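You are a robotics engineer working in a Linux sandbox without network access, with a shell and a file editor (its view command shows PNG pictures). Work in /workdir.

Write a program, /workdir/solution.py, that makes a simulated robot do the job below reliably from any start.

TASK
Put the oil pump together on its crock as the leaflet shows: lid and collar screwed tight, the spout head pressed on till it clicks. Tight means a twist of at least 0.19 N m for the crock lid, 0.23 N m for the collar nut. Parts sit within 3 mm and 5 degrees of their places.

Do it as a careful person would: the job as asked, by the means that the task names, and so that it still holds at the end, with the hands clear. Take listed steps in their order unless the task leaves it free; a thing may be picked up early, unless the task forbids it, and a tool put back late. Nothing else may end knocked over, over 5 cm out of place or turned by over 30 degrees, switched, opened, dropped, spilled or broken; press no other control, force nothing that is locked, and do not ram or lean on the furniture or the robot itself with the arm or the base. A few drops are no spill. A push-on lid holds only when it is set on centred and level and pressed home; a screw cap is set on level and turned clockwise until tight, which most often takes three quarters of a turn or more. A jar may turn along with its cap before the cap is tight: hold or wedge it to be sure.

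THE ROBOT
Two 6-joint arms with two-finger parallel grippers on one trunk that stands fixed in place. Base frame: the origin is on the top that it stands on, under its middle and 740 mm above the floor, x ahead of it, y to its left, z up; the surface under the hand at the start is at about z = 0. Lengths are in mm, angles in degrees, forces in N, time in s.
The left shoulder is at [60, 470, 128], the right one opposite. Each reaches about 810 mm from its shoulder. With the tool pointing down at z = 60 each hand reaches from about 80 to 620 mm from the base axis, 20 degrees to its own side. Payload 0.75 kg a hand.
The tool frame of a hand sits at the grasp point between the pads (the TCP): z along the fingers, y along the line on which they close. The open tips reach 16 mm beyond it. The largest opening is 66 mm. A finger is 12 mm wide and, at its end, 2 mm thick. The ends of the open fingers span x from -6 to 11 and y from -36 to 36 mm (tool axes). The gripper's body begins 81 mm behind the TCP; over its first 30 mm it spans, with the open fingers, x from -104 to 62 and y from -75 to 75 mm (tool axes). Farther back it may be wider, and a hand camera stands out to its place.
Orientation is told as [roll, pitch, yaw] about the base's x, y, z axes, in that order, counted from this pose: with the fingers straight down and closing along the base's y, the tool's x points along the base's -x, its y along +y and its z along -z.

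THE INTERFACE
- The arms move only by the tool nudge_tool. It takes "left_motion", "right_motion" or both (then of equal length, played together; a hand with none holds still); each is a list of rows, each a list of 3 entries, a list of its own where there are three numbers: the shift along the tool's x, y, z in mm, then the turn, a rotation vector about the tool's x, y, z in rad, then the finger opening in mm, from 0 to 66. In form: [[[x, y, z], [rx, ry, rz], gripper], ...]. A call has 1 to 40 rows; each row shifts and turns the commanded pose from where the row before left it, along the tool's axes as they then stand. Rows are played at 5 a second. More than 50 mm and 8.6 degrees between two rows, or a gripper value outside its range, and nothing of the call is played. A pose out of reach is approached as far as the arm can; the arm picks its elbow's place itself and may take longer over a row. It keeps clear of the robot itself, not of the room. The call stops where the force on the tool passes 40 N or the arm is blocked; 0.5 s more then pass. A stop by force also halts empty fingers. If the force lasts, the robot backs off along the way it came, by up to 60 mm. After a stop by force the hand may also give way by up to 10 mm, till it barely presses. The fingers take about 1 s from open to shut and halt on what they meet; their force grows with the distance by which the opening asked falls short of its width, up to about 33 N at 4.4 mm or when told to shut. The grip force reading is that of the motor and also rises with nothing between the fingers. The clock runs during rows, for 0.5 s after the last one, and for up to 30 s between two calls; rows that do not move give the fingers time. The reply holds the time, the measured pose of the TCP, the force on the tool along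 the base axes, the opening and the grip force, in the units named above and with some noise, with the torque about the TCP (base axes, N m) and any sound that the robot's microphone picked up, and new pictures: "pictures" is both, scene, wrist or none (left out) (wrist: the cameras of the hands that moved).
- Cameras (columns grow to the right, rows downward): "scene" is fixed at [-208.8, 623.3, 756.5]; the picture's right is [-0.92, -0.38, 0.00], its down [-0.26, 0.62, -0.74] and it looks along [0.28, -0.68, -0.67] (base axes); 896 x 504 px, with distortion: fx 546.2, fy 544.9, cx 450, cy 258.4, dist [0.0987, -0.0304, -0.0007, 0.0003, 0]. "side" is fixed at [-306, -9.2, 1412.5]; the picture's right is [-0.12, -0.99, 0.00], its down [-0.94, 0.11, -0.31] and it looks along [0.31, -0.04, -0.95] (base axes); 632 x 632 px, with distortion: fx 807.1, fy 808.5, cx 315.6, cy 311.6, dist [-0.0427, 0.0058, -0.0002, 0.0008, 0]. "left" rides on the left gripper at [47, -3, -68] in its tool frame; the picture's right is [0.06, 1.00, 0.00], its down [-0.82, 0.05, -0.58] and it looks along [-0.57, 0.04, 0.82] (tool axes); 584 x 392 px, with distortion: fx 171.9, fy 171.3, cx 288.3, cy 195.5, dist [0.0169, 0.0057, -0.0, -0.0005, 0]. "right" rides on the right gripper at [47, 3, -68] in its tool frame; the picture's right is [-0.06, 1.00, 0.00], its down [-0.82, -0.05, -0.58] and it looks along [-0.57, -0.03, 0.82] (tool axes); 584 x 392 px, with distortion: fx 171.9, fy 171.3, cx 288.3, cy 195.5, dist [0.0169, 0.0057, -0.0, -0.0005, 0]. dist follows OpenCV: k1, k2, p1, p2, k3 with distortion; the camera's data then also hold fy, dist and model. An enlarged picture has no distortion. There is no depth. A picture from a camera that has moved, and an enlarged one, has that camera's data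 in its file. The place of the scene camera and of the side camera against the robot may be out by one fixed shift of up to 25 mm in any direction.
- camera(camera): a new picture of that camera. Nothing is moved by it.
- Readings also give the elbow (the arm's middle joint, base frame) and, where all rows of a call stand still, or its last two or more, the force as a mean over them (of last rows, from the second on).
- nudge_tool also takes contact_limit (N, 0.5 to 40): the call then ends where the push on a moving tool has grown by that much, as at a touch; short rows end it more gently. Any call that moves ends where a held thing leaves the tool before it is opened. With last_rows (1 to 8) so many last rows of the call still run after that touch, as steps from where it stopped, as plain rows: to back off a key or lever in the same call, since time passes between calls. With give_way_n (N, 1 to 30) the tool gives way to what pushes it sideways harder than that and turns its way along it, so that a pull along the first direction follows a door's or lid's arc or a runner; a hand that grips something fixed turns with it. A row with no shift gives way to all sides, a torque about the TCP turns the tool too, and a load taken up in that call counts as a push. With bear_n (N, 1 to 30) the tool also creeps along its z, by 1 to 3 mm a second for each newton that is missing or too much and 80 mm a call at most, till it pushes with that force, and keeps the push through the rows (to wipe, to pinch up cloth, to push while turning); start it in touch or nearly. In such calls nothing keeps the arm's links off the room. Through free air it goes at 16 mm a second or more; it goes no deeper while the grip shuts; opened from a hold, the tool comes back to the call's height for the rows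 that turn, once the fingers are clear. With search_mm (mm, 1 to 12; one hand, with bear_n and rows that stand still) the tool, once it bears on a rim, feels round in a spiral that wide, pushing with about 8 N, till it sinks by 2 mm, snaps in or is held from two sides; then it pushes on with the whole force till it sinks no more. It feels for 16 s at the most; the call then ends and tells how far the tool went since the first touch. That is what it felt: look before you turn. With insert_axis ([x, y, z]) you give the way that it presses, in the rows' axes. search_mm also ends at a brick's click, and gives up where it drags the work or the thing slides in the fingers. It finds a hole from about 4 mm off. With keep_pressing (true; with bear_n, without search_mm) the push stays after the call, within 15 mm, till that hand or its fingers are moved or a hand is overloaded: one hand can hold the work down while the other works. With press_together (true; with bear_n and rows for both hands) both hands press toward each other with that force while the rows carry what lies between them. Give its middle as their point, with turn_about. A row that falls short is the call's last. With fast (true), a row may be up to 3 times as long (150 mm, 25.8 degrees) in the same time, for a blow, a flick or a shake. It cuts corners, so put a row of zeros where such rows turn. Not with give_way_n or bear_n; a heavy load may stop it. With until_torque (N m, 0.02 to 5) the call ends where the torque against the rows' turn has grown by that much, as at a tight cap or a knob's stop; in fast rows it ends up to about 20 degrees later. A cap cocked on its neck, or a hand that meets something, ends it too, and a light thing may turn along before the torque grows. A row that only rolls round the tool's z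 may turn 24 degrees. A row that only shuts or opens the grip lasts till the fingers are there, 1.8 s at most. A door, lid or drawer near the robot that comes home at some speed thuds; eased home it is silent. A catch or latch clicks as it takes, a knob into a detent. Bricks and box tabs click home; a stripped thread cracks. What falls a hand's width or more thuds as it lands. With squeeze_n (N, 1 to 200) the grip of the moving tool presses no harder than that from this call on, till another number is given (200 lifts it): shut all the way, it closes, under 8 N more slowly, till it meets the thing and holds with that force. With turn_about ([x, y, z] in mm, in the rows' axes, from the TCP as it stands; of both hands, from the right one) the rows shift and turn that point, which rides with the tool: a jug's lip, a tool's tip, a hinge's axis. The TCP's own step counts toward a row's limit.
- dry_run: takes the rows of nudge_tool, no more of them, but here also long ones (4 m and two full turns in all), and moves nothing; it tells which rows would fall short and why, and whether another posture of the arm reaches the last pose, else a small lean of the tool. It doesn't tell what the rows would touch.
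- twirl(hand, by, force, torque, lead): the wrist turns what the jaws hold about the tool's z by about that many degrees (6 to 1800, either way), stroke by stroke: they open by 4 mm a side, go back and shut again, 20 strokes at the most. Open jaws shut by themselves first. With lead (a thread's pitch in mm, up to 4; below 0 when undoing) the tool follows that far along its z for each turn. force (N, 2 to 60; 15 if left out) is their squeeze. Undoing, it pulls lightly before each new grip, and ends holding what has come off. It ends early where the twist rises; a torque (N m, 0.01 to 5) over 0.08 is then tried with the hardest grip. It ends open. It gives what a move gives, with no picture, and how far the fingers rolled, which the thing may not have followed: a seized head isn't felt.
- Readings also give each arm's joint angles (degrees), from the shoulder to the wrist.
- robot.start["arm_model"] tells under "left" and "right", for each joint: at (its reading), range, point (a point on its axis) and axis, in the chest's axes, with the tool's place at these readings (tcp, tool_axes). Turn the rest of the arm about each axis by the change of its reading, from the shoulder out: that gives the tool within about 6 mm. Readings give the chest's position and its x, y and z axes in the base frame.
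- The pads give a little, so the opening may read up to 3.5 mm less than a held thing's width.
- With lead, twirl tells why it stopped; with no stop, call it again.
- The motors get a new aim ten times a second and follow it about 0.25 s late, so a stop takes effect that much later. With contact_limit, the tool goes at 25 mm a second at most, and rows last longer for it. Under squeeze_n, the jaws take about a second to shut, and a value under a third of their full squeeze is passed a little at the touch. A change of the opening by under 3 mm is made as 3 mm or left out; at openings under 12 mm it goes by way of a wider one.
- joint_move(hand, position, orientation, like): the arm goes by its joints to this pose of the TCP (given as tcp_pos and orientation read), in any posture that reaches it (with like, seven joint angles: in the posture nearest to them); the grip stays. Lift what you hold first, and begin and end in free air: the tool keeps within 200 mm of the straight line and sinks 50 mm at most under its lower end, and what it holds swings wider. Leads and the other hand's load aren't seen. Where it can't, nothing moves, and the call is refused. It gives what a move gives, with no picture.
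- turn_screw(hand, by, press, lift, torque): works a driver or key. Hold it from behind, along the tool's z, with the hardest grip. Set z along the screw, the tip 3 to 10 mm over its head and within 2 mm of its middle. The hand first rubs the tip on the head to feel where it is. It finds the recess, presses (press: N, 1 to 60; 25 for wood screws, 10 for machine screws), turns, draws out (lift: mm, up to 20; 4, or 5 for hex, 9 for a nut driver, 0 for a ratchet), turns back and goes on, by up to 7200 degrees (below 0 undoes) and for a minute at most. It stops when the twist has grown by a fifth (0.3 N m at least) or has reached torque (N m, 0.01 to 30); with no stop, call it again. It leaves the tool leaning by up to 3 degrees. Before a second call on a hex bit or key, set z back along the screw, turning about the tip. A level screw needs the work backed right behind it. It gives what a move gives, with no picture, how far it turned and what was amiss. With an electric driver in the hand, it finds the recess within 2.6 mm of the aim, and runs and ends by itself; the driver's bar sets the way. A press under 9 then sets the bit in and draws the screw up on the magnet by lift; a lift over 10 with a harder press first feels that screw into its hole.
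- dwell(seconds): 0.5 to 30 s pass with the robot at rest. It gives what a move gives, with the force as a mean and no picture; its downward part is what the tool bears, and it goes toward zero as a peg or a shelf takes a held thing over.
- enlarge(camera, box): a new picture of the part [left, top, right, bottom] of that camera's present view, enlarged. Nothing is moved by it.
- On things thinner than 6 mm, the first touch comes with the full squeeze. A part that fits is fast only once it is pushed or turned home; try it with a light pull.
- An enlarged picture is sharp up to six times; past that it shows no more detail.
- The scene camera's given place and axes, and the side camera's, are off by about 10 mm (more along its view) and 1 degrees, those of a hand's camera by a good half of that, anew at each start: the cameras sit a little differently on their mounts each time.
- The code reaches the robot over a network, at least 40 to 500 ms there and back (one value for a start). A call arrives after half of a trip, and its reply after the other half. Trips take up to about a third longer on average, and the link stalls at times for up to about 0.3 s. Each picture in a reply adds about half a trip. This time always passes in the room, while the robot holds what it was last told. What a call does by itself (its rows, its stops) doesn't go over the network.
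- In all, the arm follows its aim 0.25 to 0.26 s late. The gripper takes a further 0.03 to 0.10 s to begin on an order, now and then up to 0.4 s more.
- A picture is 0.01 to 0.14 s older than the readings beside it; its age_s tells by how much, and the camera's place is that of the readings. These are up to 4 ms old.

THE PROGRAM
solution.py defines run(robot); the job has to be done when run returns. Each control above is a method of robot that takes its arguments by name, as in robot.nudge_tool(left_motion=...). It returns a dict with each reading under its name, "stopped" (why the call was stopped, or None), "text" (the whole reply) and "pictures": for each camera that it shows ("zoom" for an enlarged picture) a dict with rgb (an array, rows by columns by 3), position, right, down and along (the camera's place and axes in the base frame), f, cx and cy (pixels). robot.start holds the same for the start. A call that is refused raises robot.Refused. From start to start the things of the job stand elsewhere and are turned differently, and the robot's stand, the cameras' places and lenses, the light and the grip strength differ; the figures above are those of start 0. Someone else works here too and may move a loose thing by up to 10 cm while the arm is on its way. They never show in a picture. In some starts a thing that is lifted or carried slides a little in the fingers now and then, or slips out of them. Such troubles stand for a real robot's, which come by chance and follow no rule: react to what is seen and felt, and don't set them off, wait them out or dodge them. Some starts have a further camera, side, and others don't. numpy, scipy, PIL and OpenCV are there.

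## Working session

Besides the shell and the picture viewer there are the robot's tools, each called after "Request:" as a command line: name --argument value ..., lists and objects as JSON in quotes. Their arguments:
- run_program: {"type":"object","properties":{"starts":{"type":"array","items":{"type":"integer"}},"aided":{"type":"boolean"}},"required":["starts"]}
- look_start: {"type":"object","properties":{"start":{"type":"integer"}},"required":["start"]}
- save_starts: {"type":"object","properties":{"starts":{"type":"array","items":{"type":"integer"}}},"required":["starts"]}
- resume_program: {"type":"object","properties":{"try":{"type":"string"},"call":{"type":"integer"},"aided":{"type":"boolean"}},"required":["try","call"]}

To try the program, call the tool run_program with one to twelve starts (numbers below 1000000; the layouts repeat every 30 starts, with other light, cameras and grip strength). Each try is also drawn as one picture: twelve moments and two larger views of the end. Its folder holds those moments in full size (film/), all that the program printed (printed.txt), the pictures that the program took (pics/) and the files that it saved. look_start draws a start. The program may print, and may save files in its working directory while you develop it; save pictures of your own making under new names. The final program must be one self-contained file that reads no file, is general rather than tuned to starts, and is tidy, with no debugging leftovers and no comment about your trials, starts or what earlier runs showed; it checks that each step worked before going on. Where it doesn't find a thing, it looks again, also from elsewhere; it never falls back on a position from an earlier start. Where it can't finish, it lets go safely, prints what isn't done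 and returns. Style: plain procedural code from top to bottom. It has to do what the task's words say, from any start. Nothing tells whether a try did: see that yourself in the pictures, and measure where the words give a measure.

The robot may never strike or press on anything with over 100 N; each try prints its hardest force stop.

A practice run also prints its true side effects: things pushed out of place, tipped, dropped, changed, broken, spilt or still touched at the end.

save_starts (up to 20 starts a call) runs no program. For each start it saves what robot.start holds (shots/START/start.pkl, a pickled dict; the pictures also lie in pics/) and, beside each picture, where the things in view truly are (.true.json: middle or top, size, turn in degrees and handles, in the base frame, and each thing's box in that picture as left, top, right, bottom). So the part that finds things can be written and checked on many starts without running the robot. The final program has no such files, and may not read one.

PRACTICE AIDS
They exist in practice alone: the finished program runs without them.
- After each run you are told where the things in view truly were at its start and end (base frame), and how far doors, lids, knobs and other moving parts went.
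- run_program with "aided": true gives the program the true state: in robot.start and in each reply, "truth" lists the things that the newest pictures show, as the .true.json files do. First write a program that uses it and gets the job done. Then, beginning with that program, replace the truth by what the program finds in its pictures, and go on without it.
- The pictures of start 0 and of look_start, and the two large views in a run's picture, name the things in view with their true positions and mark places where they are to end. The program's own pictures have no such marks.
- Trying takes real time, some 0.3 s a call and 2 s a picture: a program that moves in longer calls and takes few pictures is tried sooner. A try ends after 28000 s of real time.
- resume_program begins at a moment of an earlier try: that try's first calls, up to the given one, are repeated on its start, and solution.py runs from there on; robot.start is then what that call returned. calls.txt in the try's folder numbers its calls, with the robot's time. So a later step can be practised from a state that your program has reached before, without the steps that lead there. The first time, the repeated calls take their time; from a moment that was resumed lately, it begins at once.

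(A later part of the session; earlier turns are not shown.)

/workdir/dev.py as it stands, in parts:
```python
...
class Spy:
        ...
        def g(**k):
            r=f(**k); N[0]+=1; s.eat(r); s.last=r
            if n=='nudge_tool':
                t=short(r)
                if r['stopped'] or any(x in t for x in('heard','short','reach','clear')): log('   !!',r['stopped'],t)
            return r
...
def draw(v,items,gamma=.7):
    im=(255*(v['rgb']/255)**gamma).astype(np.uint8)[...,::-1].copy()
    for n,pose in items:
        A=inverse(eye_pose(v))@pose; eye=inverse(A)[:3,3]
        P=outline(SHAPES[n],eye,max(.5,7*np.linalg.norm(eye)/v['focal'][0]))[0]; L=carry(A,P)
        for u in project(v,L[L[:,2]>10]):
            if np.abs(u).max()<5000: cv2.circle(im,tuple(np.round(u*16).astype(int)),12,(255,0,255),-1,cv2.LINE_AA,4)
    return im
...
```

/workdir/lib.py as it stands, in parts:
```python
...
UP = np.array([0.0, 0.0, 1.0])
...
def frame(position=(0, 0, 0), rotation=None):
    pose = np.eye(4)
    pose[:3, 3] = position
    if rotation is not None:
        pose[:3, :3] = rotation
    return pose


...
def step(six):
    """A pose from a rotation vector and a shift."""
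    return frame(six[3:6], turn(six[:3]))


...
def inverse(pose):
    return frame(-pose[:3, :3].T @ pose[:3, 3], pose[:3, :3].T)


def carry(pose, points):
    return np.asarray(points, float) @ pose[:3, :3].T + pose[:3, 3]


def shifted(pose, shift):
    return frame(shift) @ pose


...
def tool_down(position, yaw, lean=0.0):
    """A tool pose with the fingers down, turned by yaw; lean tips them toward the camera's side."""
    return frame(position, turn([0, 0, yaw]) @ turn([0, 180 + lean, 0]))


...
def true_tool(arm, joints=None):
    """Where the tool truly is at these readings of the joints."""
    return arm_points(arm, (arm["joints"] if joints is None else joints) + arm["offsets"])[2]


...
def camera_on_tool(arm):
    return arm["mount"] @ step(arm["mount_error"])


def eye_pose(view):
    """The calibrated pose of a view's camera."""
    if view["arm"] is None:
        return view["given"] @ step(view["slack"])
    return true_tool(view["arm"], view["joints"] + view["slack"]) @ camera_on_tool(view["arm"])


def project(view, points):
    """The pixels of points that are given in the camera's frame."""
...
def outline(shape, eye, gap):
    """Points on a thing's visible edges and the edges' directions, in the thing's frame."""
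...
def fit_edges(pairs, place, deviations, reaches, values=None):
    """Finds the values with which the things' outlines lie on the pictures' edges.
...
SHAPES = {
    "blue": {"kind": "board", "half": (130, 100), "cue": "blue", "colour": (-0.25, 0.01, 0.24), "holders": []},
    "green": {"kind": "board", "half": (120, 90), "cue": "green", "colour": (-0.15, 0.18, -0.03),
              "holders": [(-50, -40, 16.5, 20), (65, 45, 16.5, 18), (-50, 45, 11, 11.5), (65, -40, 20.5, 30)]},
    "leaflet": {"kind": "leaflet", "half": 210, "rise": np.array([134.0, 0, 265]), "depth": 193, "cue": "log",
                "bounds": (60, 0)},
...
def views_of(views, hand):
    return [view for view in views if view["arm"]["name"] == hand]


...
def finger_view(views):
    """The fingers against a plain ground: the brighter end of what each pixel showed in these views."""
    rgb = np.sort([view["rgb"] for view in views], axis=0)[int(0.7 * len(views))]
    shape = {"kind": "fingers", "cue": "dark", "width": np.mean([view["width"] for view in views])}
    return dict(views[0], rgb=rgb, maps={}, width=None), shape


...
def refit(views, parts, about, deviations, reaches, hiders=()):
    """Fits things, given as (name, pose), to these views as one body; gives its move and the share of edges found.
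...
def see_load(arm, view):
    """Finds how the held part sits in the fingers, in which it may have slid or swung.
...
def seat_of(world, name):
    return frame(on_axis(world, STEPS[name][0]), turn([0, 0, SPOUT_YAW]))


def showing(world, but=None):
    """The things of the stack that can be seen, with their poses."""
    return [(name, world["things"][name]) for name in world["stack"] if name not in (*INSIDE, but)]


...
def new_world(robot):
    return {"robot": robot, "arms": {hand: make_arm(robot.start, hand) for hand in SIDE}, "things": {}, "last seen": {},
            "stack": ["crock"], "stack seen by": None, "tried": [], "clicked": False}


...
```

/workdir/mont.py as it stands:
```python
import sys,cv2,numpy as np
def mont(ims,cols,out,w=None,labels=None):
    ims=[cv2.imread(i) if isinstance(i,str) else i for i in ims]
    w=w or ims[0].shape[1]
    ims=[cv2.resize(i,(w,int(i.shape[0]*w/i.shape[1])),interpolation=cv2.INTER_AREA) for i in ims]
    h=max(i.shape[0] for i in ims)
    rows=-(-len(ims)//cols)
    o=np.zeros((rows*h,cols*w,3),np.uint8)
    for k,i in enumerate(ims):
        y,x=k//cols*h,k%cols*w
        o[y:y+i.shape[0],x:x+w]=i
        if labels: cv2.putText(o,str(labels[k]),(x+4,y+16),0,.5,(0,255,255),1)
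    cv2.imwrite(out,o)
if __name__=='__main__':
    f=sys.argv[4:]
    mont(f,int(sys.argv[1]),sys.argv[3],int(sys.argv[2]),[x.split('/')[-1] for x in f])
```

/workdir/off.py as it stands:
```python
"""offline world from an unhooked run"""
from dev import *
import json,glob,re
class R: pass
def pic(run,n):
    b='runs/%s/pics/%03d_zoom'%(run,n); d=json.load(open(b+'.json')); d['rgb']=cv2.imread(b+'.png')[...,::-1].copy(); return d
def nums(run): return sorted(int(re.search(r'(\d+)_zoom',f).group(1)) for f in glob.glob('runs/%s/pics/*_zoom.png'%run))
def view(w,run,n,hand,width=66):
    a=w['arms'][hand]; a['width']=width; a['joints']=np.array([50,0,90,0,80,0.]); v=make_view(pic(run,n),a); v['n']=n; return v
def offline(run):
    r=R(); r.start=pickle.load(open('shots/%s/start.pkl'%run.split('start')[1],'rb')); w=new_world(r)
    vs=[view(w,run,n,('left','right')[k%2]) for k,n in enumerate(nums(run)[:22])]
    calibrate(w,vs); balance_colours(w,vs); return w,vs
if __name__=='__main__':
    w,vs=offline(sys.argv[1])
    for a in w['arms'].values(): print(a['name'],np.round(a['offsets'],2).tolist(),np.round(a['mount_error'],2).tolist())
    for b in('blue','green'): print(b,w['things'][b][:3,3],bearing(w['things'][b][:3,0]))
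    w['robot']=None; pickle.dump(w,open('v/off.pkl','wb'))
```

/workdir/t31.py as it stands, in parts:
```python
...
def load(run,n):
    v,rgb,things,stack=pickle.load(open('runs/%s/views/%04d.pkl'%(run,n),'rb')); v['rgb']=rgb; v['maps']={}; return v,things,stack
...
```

View /workdir/v/a.png

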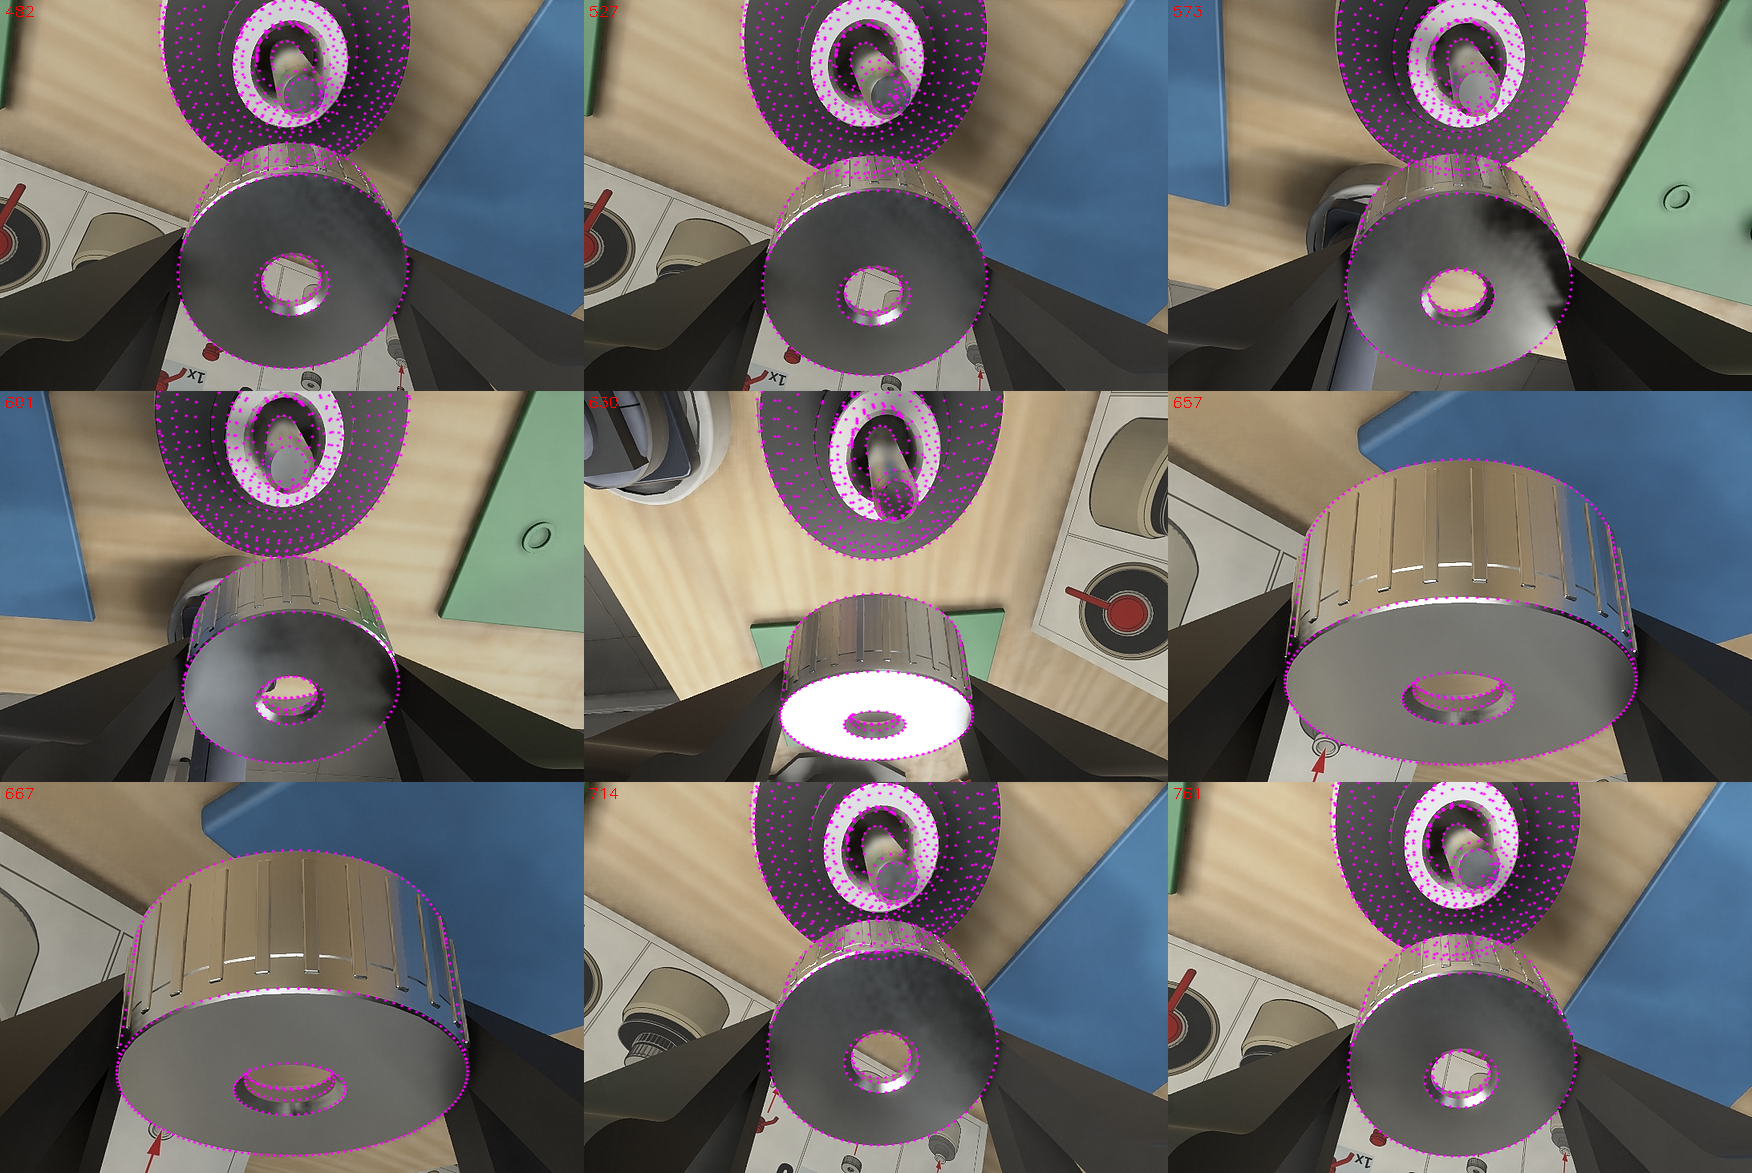

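```bash
cd /workdir && cat > t42.py <<'EOF'
from off import *
import lib
run='041_start185'
w,vs=offline(run); ims=[]
for hand,a in w['arms'].items():
    v,shape=finger_view(views_of(vs,hand)); SHAPES['f']=shape
    A=inverse(camera_on_tool(a)); im=(255*(v['rgb']/255)**.5).astype(np.uint8)[...,::-1].copy(); im=cv2.resize(im,None,fx=1.5,fy=1.5)
    for u in project(v,carry(A,outline(shape,None,2)[0])): cv2.circle(im,tuple(np.round((u*1.5+.25)*16).astype(int)),14,(255,0,255),-1,cv2.LINE_AA,4)
    ims.append(im); print(hand,shape['width'],[np.round(v['slack'],2).tolist() for v in views_of(vs,hand)])
for k in (0,6,8,14):
    ims.append(cv2.resize(draw(vs[k],[(b,w['things'][b]) for b in('blue','green')],1),None,fx=1.5,fy=1.5))
mont(ims,2,'v/a.png',876)
EOF
python t42.py; for r in runs/03[5-7]_* runs/040_* runs/043_*; do awk '/===== collar/{f=1} f&&/fit crock\+lid\+barrel\+rod /{print; n++} n==2{exit}' $r/trace.txt | tail -1 | sed "s|^|${r#runs/} |" | cut -c1-150; done
```

```text
left 66.0 [[0.04, 0.08, 0.05, 0.05, -0.07, 0.09], [0.01, 0.05, 0.04, 0.2, -0.08, 0.1], [-0.14, -0.15, -0.22, -0.26, 0.0, -0.18], [-0.05, -0.15, -0.09, -0.38, 0.08, -0.09], [-0.06, -0.01, -0.01, -0.27, -0.11, -0.03], [-0.03, -0.09, 0.0, -0.01, 0.25, 0.01], [0.09, 0.04, -0.04, 0.36, 0.1, 0.23], [0.05, 0.06, 0.08, 0.12, -0.04, -0.15], [0.09, 0.13, 0.11, 0.43, -0.18, 0.0], [-0.03, 0.02, 0.07, -0.11, -0.01, 0.04], [-0.0, 0.01, 0.01, -0.11, 0.05, -0.03]]
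right 66.0 [[0.0, -0.0, -0.0, -0.01, -0.01, -0.0], [0.0, -0.01, -0.02, 0.02, -0.0, -0.02], [-0.09, -0.13, -0.24, -0.18, -0.13, -0.08], [-0.04, -0.12, -0.14, -0.18, 0.0, -0.04], [-0.03, 0.01, 0.05, -0.01, -0.07, 0.07], [0.04, -0.03, -0.05, 0.06, 0.25, 0.02], [0.07, 0.03, 0.0, 0.23, 0.18, 0.1], [0.01, 0.08, 0.13, -0.03, -0.1, -0.08], [-0.0, 0.08, 0.12, 0.25, -0.11, 0.07], [-0.01, 0.03, 0.06, -0.03, -0.01, 0.01], [0.0, 0.05, 0.09, -0.12, 0.01, -0.05]]
035_start34 [460]   fit crock+lid+barrel+rod [0.  0.  0.  0.2 1.5 0.4] 0.81 at [181.9 -25.4 105.5]
035_start39 [411]   fit crock+lid+barrel+rod [-0.  -0.   0.  -0.5  1.9  1.5] 0.65 at [186.9 -16.6 105.5]
035_start42 [413]   fit crock+lid+barrel+rod [-0.  -0.  -0.   0.5  1.4  0.1] 0.82 at [194.5 -19.  106.2]
035_start44 [436]   fit crock+lid+barrel+rod [ 0.  -0.  -0.  -0.6  0.3  0.8] 0.83 at [195.1 -17.4 105.5]
035_start45 [441]   fit crock+lid+barrel+rod [-0.  -0.  -0.  -0.1  1.5 -0. ] 0.75 at [187.8 -20.8 104.6]
035_start47 [425]   fit crock+lid+barrel+rod [-0.   0.   0.  -1.5  1.7 -1. ] 0.66 at [189.  -19.4 105.1]
035_start5 [419]   fit crock+lid+barrel+rod [ 0.   0.  -0.   0.4  0.5  0.3] 0.76 at [139.3 -21.3 105.7]
035_start65 [422]   fit crock+lid+barrel+rod [-0.  -0.   0.   0.8  1.3  0. ] 0.83 at [144.4 -19.4 105.5]
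035_start66 [418]   fit crock+lid+barrel+rod [ 0.  -0.  -0.  -0.4  2.   0.1] 0.70 at [196.2 -20.  105.8]
036_start60 [404]   fit crock+lid+barrel+rod [ 0.   0.  -0.  -0.4  1.6  1.2] 0.74 at [190.1 -20.5 107.8]
036_start61 [396]   fit crock+lid+barrel+rod [ 0.  -0.   0.   0.9 -0.1 -0.2] 0.75 at [195.7 -21.6 106. ]
036_start62 [500]   fit crock+lid+barrel+rod [ 0.  -0.   0.  -0.1  1.5  0.5] 0.69 at [192.4 -18.9 106. ]
036_start63 [428]   fit crock+lid+barrel+rod [-0.   0.  -0.  -0.9  0.8  0.9] 0.84 at [189.  -22.2 106.2]
036_start64 [415]   fit crock+lid+barrel+rod [ 0.  -0.  -0.   0.1  0.1 -0.1] 0.76 at [186.7 -21.6 106.5]
036_start67 [407]   fit crock+lid+barrel+rod [-0.   0.  -0.   0.3  1.2  1.2] 0.72 at [188.9 -22.2 106.6]
036_start68 [425]   fit crock+lid+barrel+rod [ 0.  -0.  -0.   0.7 -0.  -0.2] 0.83 at [180.3 -21.3 105. ]
036_start69 [415]   fit crock+lid+barrel+rod [-0.  -0.   0.  -0.6  3.4  0.2] 0.57 at [187.2 -16.3 105.6]
036_start70 [417]   fit crock+lid+barrel+rod [ 0.   0.  -0.  -0.7  1.  -0.2] 0.82 at [191.9 -18.9 105.4]
036_start71 [415]   fit crock+lid+barrel+rod [ 0.   0.  -0.  -0.  -0.7  0. ] 0.68 at [194.3 -17.5 106. ]
036_start72 [401]   fit crock+lid+barrel+rod [-0.  -0.  -0.  -0.8  1.2  0.2] 0.76 at [193.8 -18.8 107.2]
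036_start73 [418]   fit crock+lid+barrel+rod [ 0.   0.   0.   0.  -0.3  0.4] 0.71 at [196.8 -17.3 105.4]
037_start104 [406]   fit crock+lid+barrel+rod [0.  0.  0.  0.5 1.8 0. ] 0.69 at [196.  -15.8 104.9]
037_start109 [422]   fit crock+lid+barrel+rod [ 0.   0.   0.   0.7  1.7 -0.5] 0.58 at [191.7 -18.7 104.7]
037_start74 [425]   fit crock+lid+barrel+rod [-0.   0.   0.   0.7  2.2 -0. ] 0.70 at [196.7 -15.9 106. ]
037_start75 [404]   fit crock+lid+barrel+rod [-0.  -0.  -0.  -1.1  0.5  0.9] 0.77 at [188.1 -23.  107.1]
037_start76 [416]   fit crock+lid+barrel+rod [0.  0.  0.  0.6 2.8 0.4] 0.75 at [191.5 -19.7 107. ]
037_start78 [409]   fit crock+lid+barrel+rod [-0.   0.   0.   0.9  1.7 -0.1] 0.73 at [186.8 -17.4 105.9]
037_start79 [422]   fit crock+lid+barrel+rod [ 0.   0.   0.  -0.   1.3  0.1] 0.75 at [192.5 -18.2 105.5]
037_start90 [411]   fit crock+lid+barrel+rod [-0.   0.  -0.  -0.   2.1 -0. ] 0.67 at [193.4 -22.1 105. ]
037_start92 [470]   fit crock+lid+barrel+rod [-0.  -0.  -0.   0.2  0.1 -0.1] 0.72 at [191.3 -24.1 105.3]
037_start96 [439]   fit crock+lid+barrel+rod [-0.   0.  -0.   0.2  2.1 -0.6] 0.66 at [197.4 -19.5 106.7]
037_start98 [415]   fit crock+lid+barrel+rod [ 0.  -0.  -0.   0.1  0.   0.5] 0.78 at [179.1 -23.8 104.5]
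040_start150 [483]   fit crock+lid+barrel+rod [-0.  -0.  -0.  -2.3  1.3 -0.4] 0.71 at [194.8 -23.1 105.6]
040_start152 [501]   fit crock+lid+barrel+rod [ 0.  -0.  -0.   0.1  0.2  0.3] 0.76 at [189.8 -23.5 105.1]
040_start153 [516]   fit crock+lid+barrel+rod [-0.   0.  -0.   0.5  1.4 -0.8] 0.69 at [192.6 -20.1 105.6]
040_start157 [868]   fit crock+lid+barrel+rod [-0.  -0.  -0.   0.7 -0.6  0.8] 0.74 at [191.  -22.4 107.7]
040_start160 [580]   fit crock+lid+barrel+rod [ 0.  -0.  -0.  -0.8  1.4 -0.9] 0.65 at [192.2 -18.8 103.9]
040_start161 [588]   fit crock+lid+barrel+rod [-0.  -0.  -0.  -1.7  1.7  1.6] 0.77 at [195.9 -15.5 106.8]
040_start163 [541]   fit crock+lid+barrel+rod [-0.   0.   0.   0.3  1.2  0.3] 0.70 at [194.5 -16.9 106.3]
040_start166 [536]   fit crock+lid+barrel+rod [-0.   0.   0.   1.4  2.7 -0.6] 0.74 at [189.2 -22.3 105.8]
040_start168 [507]   fit crock+lid+barrel+rod [-0.  -0.  -0.  -1.1  0.6  0.7] 0.83 at [185.7 -20.5 106.2]
043_start180 [405]   fit crock+lid+barrel+rod [ 0.  -0.   0.  -0.1  1.6  0.1] 0.73 at [191.4 -19.3 104.6]
043_start215 [418]   fit crock+lid+barrel+rod [ 0.  -0.  -0.   0.5  1.5  0.5] 0.82 at [144.4 -20.5 105.2]
043_start245 [415]   fit crock+lid+barrel+rod [ 0.  -0.   0.  -0.3  0.8  0.3] 0.81 at [146.2 -20.3 106.1]
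```

View /workdir/v/a.png

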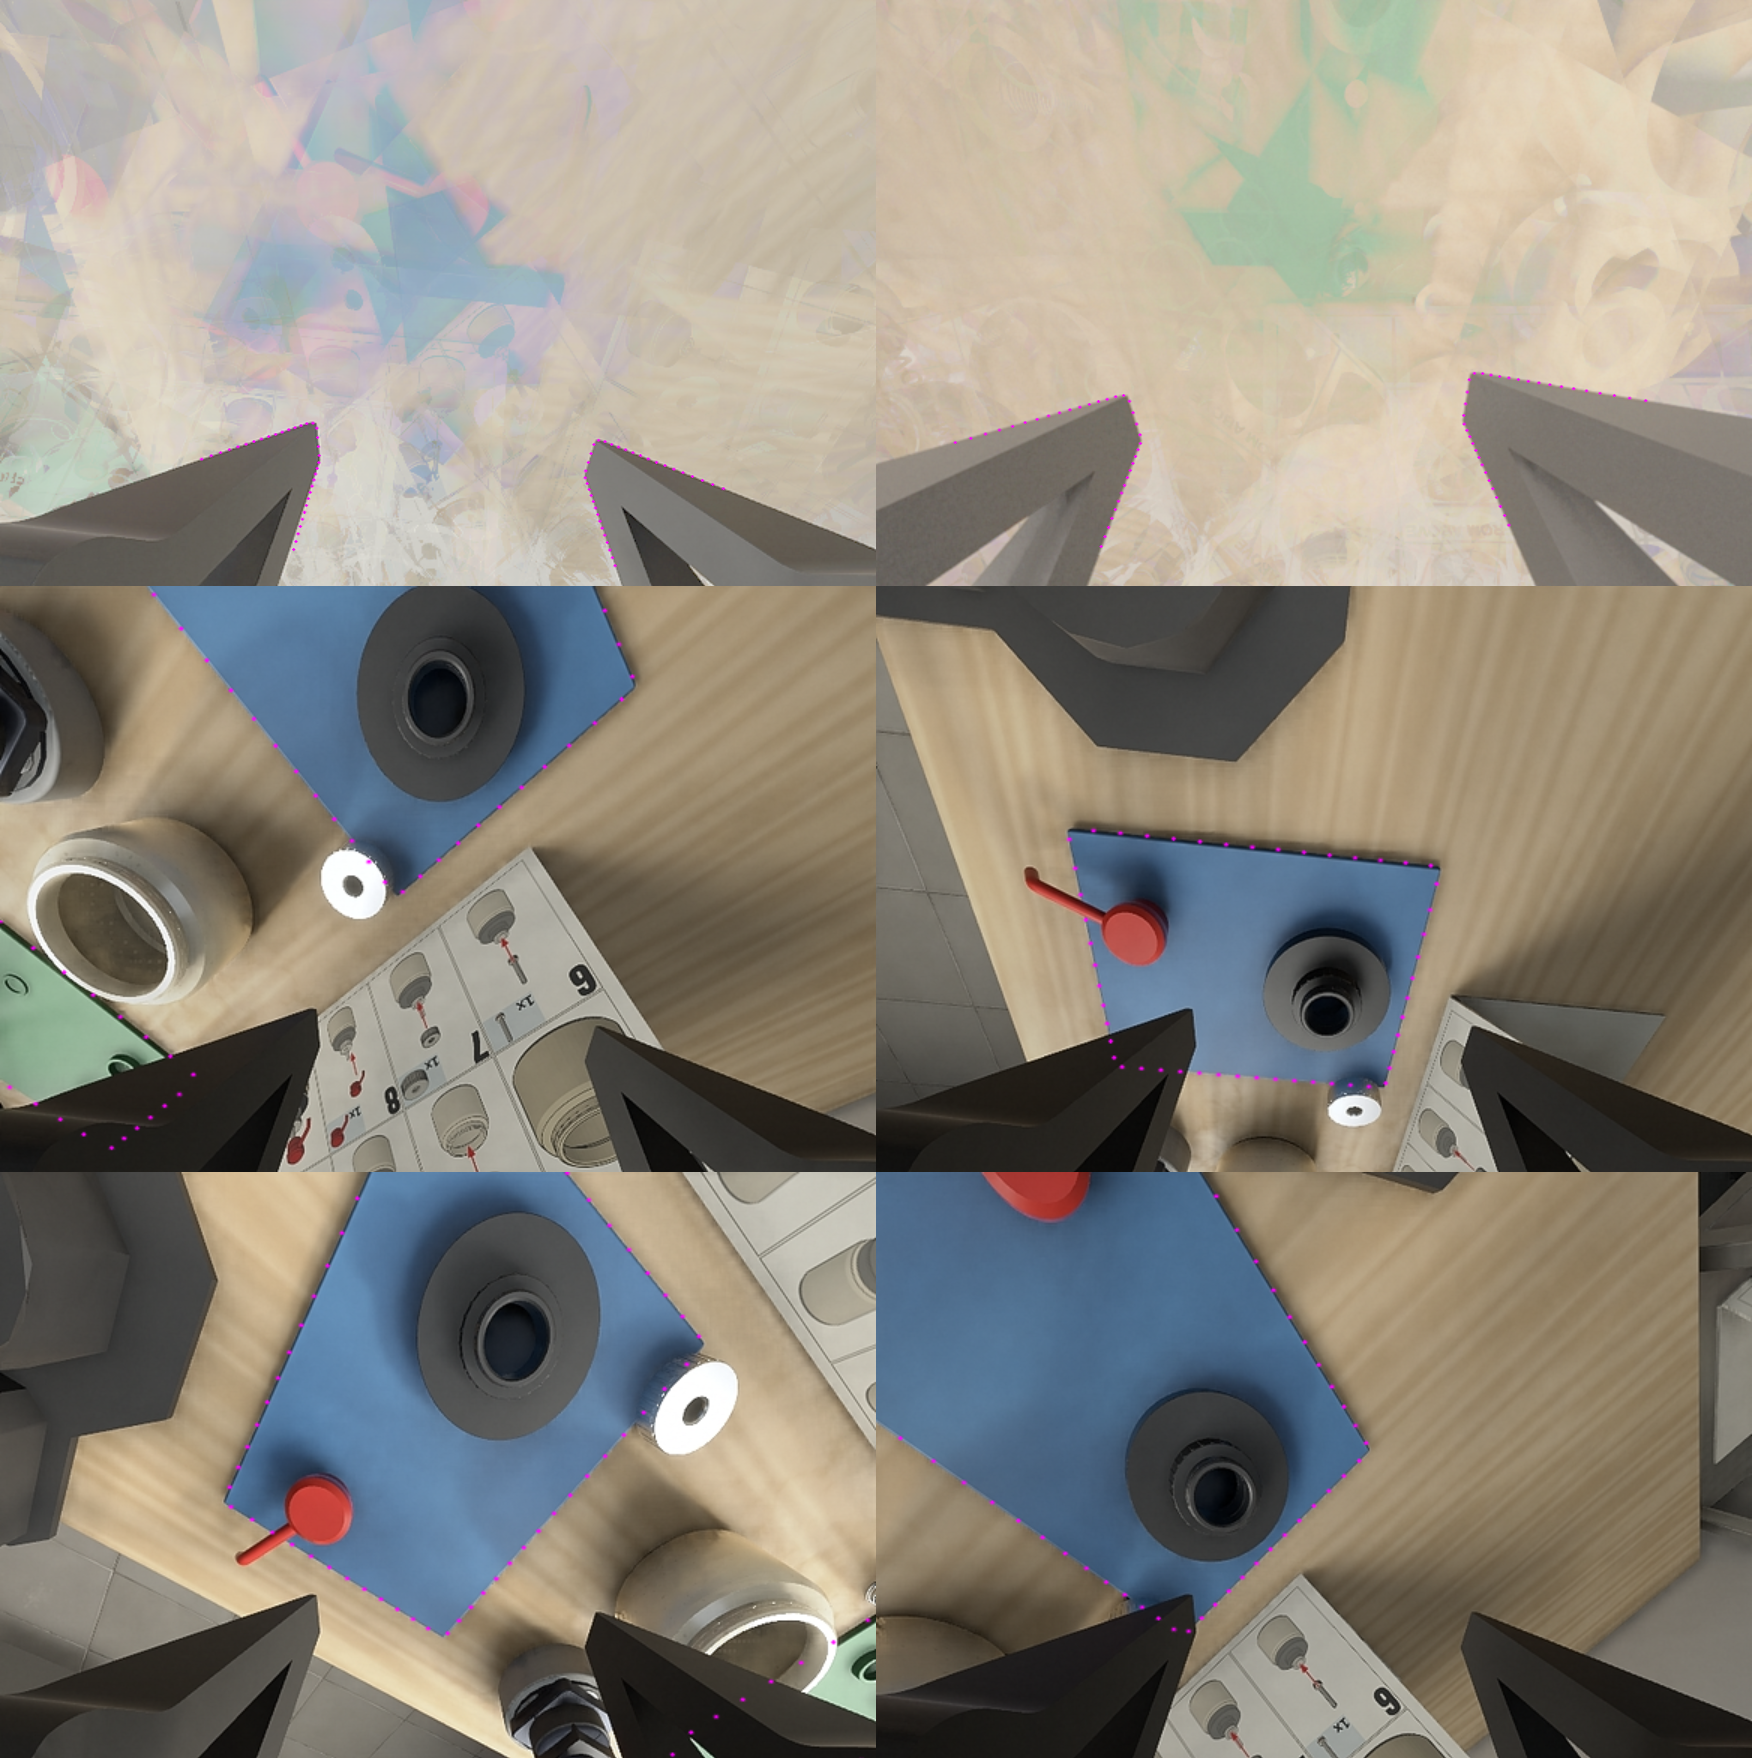

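```bash
cd /workdir && cat > t43.py <<'EOF'
from off import *
import lib
run='041_start185'
r=R(); r.start=pickle.load(open('shots/185/start.pkl','rb')); w=new_world(r)
vs=[view(w,run,n,('left','right')[k%2]) for k,n in enumerate(nums(run)[:22])]
ims=[]
def show(a,v,shape):
    A=inverse(camera_on_tool(a)); im=(255*(v['rgb']/255)**.5).astype(np.uint8)[...,::-1].copy(); im=cv2.resize(im,None,fx=3,fy=3,interpolation=cv2.INTER_CUBIC)
    for u in project(v,carry(A,outline(shape,None,2)[0])): cv2.circle(im,tuple(np.round((u*3+1)*16).astype(int)),20,(255,0,255),-1,cv2.LINE_AA,4)
    ims.append(im[780:,200:1600])
a=w['arms']['left']; v,shape=finger_view(views_of(vs,'left'))
def place(values):
    a['mount_error']=values; return [inverse(camera_on_tool(a))]
for dev,start in (([.4]*3+[5]*3,np.zeros(6)),([.4]*3+[5]*3,np.array([0,0,0,-5,0,-15.])),([1]*3+[10]*3,np.array([0,0,0,-5,0,-15.])),([3]*3+[20]*3,np.array([0,0,0,-5,0,-15.]))):
    val,s=fit_edges([(v,shape,())],place,dev,[12,8,5,3,2,1,.5],start); print(np.round(val,2).tolist(),s.tolist()); show(a,v,shape)
a['mount_error']=np.array([-0.1, -0.08, -0.37, -5.89, -1.26, -14.35]); show(a,v,shape)
cv2.imwrite('v/a.png',np.vstack([ims[0],ims[3],ims[4]]))
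EOF
python t43.py
```

```text
[0.01, -0.71, -0.39, -4.55, -1.15, -14.09] [[0.6122159339008035, 108.0]]
[0.01, -0.74, -0.39, -4.49, -1.15, -14.1] [[0.6123479004139418, 108.0]]
[0.06, -1.24, -0.42, -3.51, -1.05, -14.17] [[0.617966285152105, 108.0]]
[0.07, -1.35, -0.43, -3.28, -1.03, -14.19] [[0.6162545864016212, 108.0]]
```

View /workdir/v/a.png

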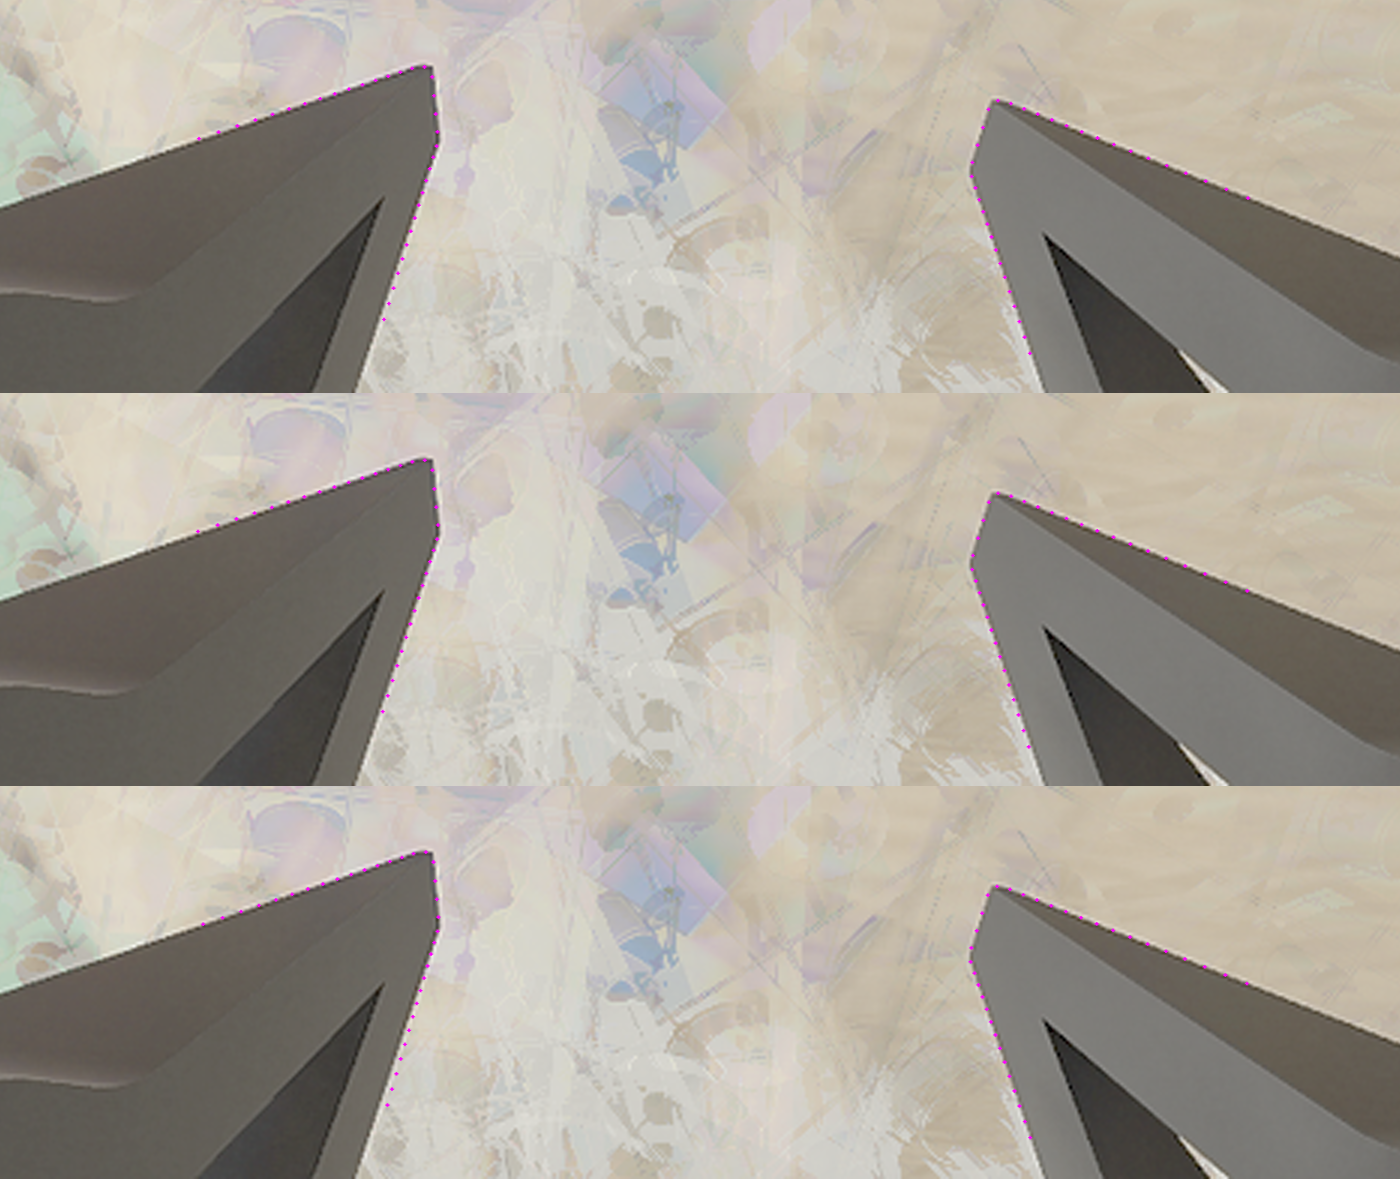

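```bash
cd /workdir && cat > t44.py <<'EOF'
from off import *
import lib
run='041_start185'
w,vs=offline(run); a=w['arms']['left']; L=views_of(vs,'left')
w['things']['crock']=frame([147.5,-21,1.7]); w['stack']=['crock','lid','barrel']
for n in w['stack'][1:]: w['things'][n]=seat_of(w,n)
ex=[]
for n,width in [(456,66),(482,48),(527,48),(573,48),(601,48),(630,48),(714,48),(761,48),(807,48)]:
    v=view(w,run,n,'left',width); T=true_tool(a,v['joints']); hid=[('rod',seat_of(w,'rod'))]
    if width<60:
        a['joints']=v['joints']; a['load']={'name':'collar','held':inverse(tool_down(21*UP,0)@frame([-1,0,0])),'height':13}; see_load(a,v); hid+=[('collar',T@a['load']['held'])]
    ex.append((v,hid))
fv,fs=finger_view(L); B={b:w['things'][b].copy() for b in('blue','green')}; P=showing(w)
o0,m0=a['offsets'].copy(),a['mount_error'].copy(); s0=[v['slack'].copy() for v in L]
def solve(use,fingers=True,sl=(.1,.1,.1,.2,.2,.2)):
    E=ex if use else []; allv=L+[v for v,_ in E]
    def place(x):
        a['offsets'],a['mount_error']=x[9:15],x[15:21]
        for v,s in zip(allv,x[21:].reshape(-1,6)): v['slack']=s
        out=[inverse(eye_pose(v))@B[b]@step([0,0,*x[3*k:3*k+3]][:2]+[x[3*k],x[3*k+1],x[3*k+2],0]) for v in L for k,b in enumerate(B)]
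        out+=[inverse(eye_pose(v))@shifted(p,x[6:9]) for v,_ in E for n,p in P]
        return out+[inverse(camera_on_tool(a))]*fingers
    pairs=[(v,SHAPES[b],()) for v in L for b in B]+[(v,SHAPES[n],[(SHAPES[o],inverse(p)@q) for o,q in P+h if o!=n]) for v,h in E for n,p in P]+[(fv,dict(fs,closeness=.1),())]*fingers
    dev=np.r_[[5,30,30]*2,[10,10,2],[0.5,0.7,0.7,2.5,1.5,2.5,.5,.5,.5,5,5,5],list(sl)*len(allv)]
    x=np.r_[np.zeros(9),o0,m0,np.ravel(s0),np.zeros(6*len(E))]
    x,s=fit_edges(pairs,place,dev,[3,3,2,1.5,1,.7],x)
    print('off',np.round(x[9:15],2).tolist(),'mount',np.round(x[15:21],2).tolist(),'stack',x[6:9],'board',x[:3],'rms slack',np.round(x[21:].reshape(-1,6).std(0),2).tolist())
    if use: print(np.round(x[21:].reshape(-1,6),2).tolist())
    for v,h in ex:
        v['slack']=np.zeros(6); c,s=refit([v],P,P[0][1],[.01]*3+[5,5,2],[5,4,3,2,1],h); print('   ',v['n'],(c@P[0][1])[:3,3],'%.2f'%s,end='')
    print()
solve(False); solve(True); solve(False,False); solve(True,False)
EOF
python t44.py
```

```text
off [-0.04, -0.17, -0.49, 2.14, -1.26, 1.49] mount [0.01, -0.09, -0.37, -5.85, -1.08, -14.27] stack [0. 0. 0.] board [-0.5 -3.7 -4.8] rms slack [0.04, 0.04, 0.04, 0.16, 0.07, 0.06]
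    456 [139.5 -27.1  -0. ] 0.84    482 [148.1 -20.6  -7.9] 0.32    527 [147.1 -20.8  -6.3] 0.32    573 [137.4 -24.5   0.8] 0.76    601 [137.1 -24.7  -0.2] 0.76    630 [139.  -27.5  -0.1] 0.83    714 [147.  -20.8  -7.9] 0.31    761 [147.3 -21.4  -5.2] 0.33    807 [137.  -24.8   0. ] 0.82
off [-0.23, -0.4, -0.3, 2.34, -1.65, 1.26] mount [0.14, -0.01, -0.36, -6.04, -0.83, -14.46] stack [-7.6 -6.2  0.2] board [-0.5 -3.6 -5.4] rms slack [0.1, 0.08, 0.11, 0.17, 0.21, 0.2]
[[-0.0, 0.03, 0.07, 0.05, 0.13, 0.03], [0.02, 0.13, 0.14, 0.08, 0.01, 0.07], [-0.01, 0.01, 0.01, -0.01, 0.21, 0.06], [-0.01, 0.01, 0.02, -0.15, 0.11, 0.0], [-0.06, 0.04, 0.0, -0.24, -0.02, -0.01], [-0.03, 0.01, 0.03, -0.3, 0.18, -0.07], [0.03, -0.03, -0.0, -0.05, 0.18, 0.11], [0.02, 0.03, 0.03, -0.07, 0.08, -0.1], [0.07, 0.06, 0.03, 0.11, 0.07, -0.03], [-0.01, 0.04, 0.04, -0.12, 0.09, 0.03], [-0.0, -0.02, -0.05, -0.1, 0.17, -0.03], [0.08, -0.03, -0.13, -0.11, 0.28, -0.02], [0.06, 0.01, -0.09, 0.35, -0.25, 0.12], [0.11, -0.02, -0.04, 0.25, -0.29, -0.01], [-0.11, -0.12, 0.09, -0.14, -0.31, 0.33], [-0.2, -0.12, 0.13, -0.0, -0.39, 0.33], [0.04, -0.14, 0.14, -0.08, 0.14, 0.05], [0.06, -0.03, 0.0, 0.33, -0.31, -0.09], [0.2, -0.04, -0.01, 0.12, -0.26, -0.08], [-0.24, 0.19, -0.4, 0.1, 0.15, -0.7]]
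    456 [140.2 -28.3   1. ] 0.84    482 [148.8 -21.8  -5.7] 0.32    527 [147.6 -21.9  -5.8] 0.31    573 [138.2 -26.2   1.6] 0.80    601 [138.2 -26.1   1.7] 0.82    630 [140.1 -28.4   1.6] 0.86    714 [147.8 -21.8  -7.1] 0.30    761 [148.1 -22.5  -3.5] 0.32    807 [138.1 -26.2   1.2] 0.80
off [-0.04, -0.1, -0.44, 2.17, -1.3, 1.72] mount [-0.09, -0.15, -0.14, -5.15, -3.04, -16.24] stack [0. 0. 0.] board [-0.5 -4.4 -3. ] rms slack [0.01, 0.02, 0.02, 0.02, 0.03, 0.05]
    456 [139.6 -24.7  -0.3] 0.84    482 [145.6 -20.8  -8.9] 0.33    527 [144.6 -20.9  -4.1] 0.34    573 [139.8 -24.7   0.4] 0.76    601 [139.4 -25.2  -0.5] 0.75    630 [139.9 -25.2  -1. ] 0.83    714 [144.8 -20.7  -7. ] 0.31    761 [145.6 -21.4  -1.5] 0.34    807 [139.4 -24.9  -0.4] 0.82
off [-0.22, -0.44, 0.65, 2.32, -2.61, 1.6] mount [0.31, -0.12, -0.1, -5.52, 1.28, -18.93] stack [-7.3 -7.3  0.4] board [-0.4 -3.6 -5.1] rms slack [0.07, 0.07, 0.12, 0.14, 0.18, 0.21]
[[0.01, 0.05, 0.07, 0.05, 0.06, -0.01], [0.01, 0.12, 0.13, -0.07, 0.02, 0.0], [0.02, 0.01, 0.03, 0.14, 0.2, 0.04], [0.01, -0.0, 0.02, 0.04, 0.13, -0.01], [-0.02, 0.02, 0.0, -0.01, 0.07, -0.0], [-0.02, 0.0, 0.02, -0.21, 0.13, -0.07], [0.02, -0.03, 0.02, -0.22, 0.21, 0.02], [-0.04, 0.0, 0.01, -0.23, 0.12, 0.02], [-0.02, 0.02, -0.0, -0.22, 0.07, 0.08], [0.01, 0.04, 0.02, 0.01, -0.01, 0.01], [0.02, -0.01, -0.02, -0.06, 0.17, -0.07], [0.08, 0.03, -0.21, -0.04, 0.17, -0.02], [0.0, 0.0, -0.06, 0.18, -0.23, 0.06], [0.07, -0.01, -0.05, 0.06, -0.26, 0.02], [-0.06, -0.13, 0.13, 0.02, -0.21, 0.39], [-0.14, -0.15, 0.19, 0.17, -0.29, 0.42], [0.07, -0.09, 0.08, 0.03, -0.13, 0.04], [0.01, -0.03, 0.01, 0.16, -0.26, -0.08], [0.14, -0.05, 0.02, -0.05, -0.24, -0.13], [-0.17, 0.19, -0.39, 0.27, 0.25, -0.69]]
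    456 [140.7 -28.3   1.4] 0.84    482 [147.8 -23.3  -5.6] 0.32    527 [146.9 -23.3  -2.7] 0.33    573 [139.8 -28.    1.8] 0.82    601 [139.9 -27.9   1.9] 0.83    630 [140.9 -27.8   1.7] 0.85    714 [146.7 -23.4  -5.2] 0.30    761 [147.7 -24.    1.9] 0.33    807 [139.8 -27.8   1.4] 0.78
```

```bash
cd /workdir && cat > t45.py <<'EOF'
from dev import *
import glob
for run in sys.argv[1:]:
    D={'left':[],'right':[]}; arms={}
    for f in sorted(glob.glob('runs/%s/views/*.pkl'%run))[:60]:
        v=pickle.load(open(f,'rb'))[0]; a=v['arm']; arms[a['name']]=a
        D[a['name']].append((a['read'],v['given']))
    for h,d in D.items():
        # given position = read position + R m + b
        A=np.vstack([np.c_[r[:3,:3],np.eye(3)] for r,g in d]); y=np.concatenate([g[:3,3]-r[:3,3] for r,g in d])
        x=np.linalg.lstsq(A,y,rcond=None)[0]
        print(run,h,'mount',np.round(x[:3],2).tolist(),'extra bias',np.round(x[3:],2).tolist(),'rms %.2f'%(A@x-y).std(),'bias',np.round(arms[h]['bias'],2).tolist(),'err',np.round(arms[h]['mount_error'],2).tolist(),'links',arms[h]['links'],'sh',arms[h]['shoulder'])
EOF
python t45.py 043_start185 043_start180 043_start215 036_start69 037_start76
```

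```text
043_start185 left mount [45.07, -2.71, -65.32] extra bias [-1.9, -0.31, 2.74] rms 0.17 bias [-2.32, 0.28, 2.37] err [-0.2, -0.74, 0.43, -3.1, 0.2, -20.75] links [305.9 300.  199.7] sh [ 60.1 469.9 127.9]
043_start185 right mount [46.98, 2.76, -68.89] extra bias [-0.25, 0.07, -0.92] rms 0.15 bias [-1.1, 0.22, -0.05] err [-0.51, 0.13, 0.34, 0.71, 4.3, 4.93] links [305.8 300.  199.7] sh [  60.1 -470.1  127.9]
043_start180 left mount [47.02, -2.82, -68.42] extra bias [-0.06, 0.01, -0.62] rms 0.18 bias [-0.8, -0.14, -0.75] err [-0.4, 0.19, 0.28, -1.19, 1.22, -9.23] links [305.9 299.9 199.7] sh [ 60.1 470.1 127.9]
043_start180 right mount [47.1, 2.91, -68.88] extra bias [-0.09, -0.4, -0.81] rms 0.17 bias [-0.74, -1.13, 0.15] err [-0.17, 0.39, -0.72, 4.55, 2.12, 0.75] links [305.9 300.  199.7] sh [  60.1 -469.9  127.9]
043_start215 left mount [47.0, -2.82, -68.46] extra bias [-0.13, -0.03, -0.14] rms 0.18 bias [0.18, 0.36, -0.13] err [-0.68, 0.28, -0.0, 2.09, -5.07, -1.49] links [305.9 300.  199.7] sh [ 60.  470.1 128. ]
043_start215 right mount [47.0, 2.73, -69.01] extra bias [-0.25, 0.03, -1.14] rms 0.16 bias [-0.32, 0.7, -0.22] err [-0.44, 0.12, 0.1, -1.89, 3.08, -3.21] links [305.9 300.  199.8] sh [  60.  -469.9  128. ]
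036_start69 left mount [47.04, -2.77, -68.76] extra bias [0.12, -0.14, -0.95] rms 0.15 bias [0.78, -0.2, -0.72] err [-1.09, -0.57, -0.54, 1.91, -4.13, -11.24] links [305.8 300.1 199.8] sh [ 60.1 469.9 128. ]
036_start69 right mount [47.08, 2.81, -68.48] extra bias [-0.09, 0.07, -0.09] rms 0.18 bias [0.6, 0.64, 0.35] err [0.08, -0.01, 0.82, 3.86, 0.08, -9.36] links [305.8 300.  199.7] sh [  60.1 -470.1  128. ]
037_start76 left mount [46.96, -2.71, -68.51] extra bias [-0.49, -0.27, -0.3] rms 0.18 bias [-0.9, 0.06, -0.26] err [-0.15, 0.26, 0.06, 9.61, -3.58, -1.14] links [305.9 299.9 199.7] sh [ 60.  470.  127.9]
037_start76 right mount [47.02, 2.73, -68.59] extra bias [-0.4, 0.1, -0.76] rms 0.16 bias [-1.1, 0.02, -0.25] err [-0.58, -0.72, -0.22, -2.15, -1.89, 6.03] links [305.9 300.  199.7] sh [  60.  -470.   127.9]
```

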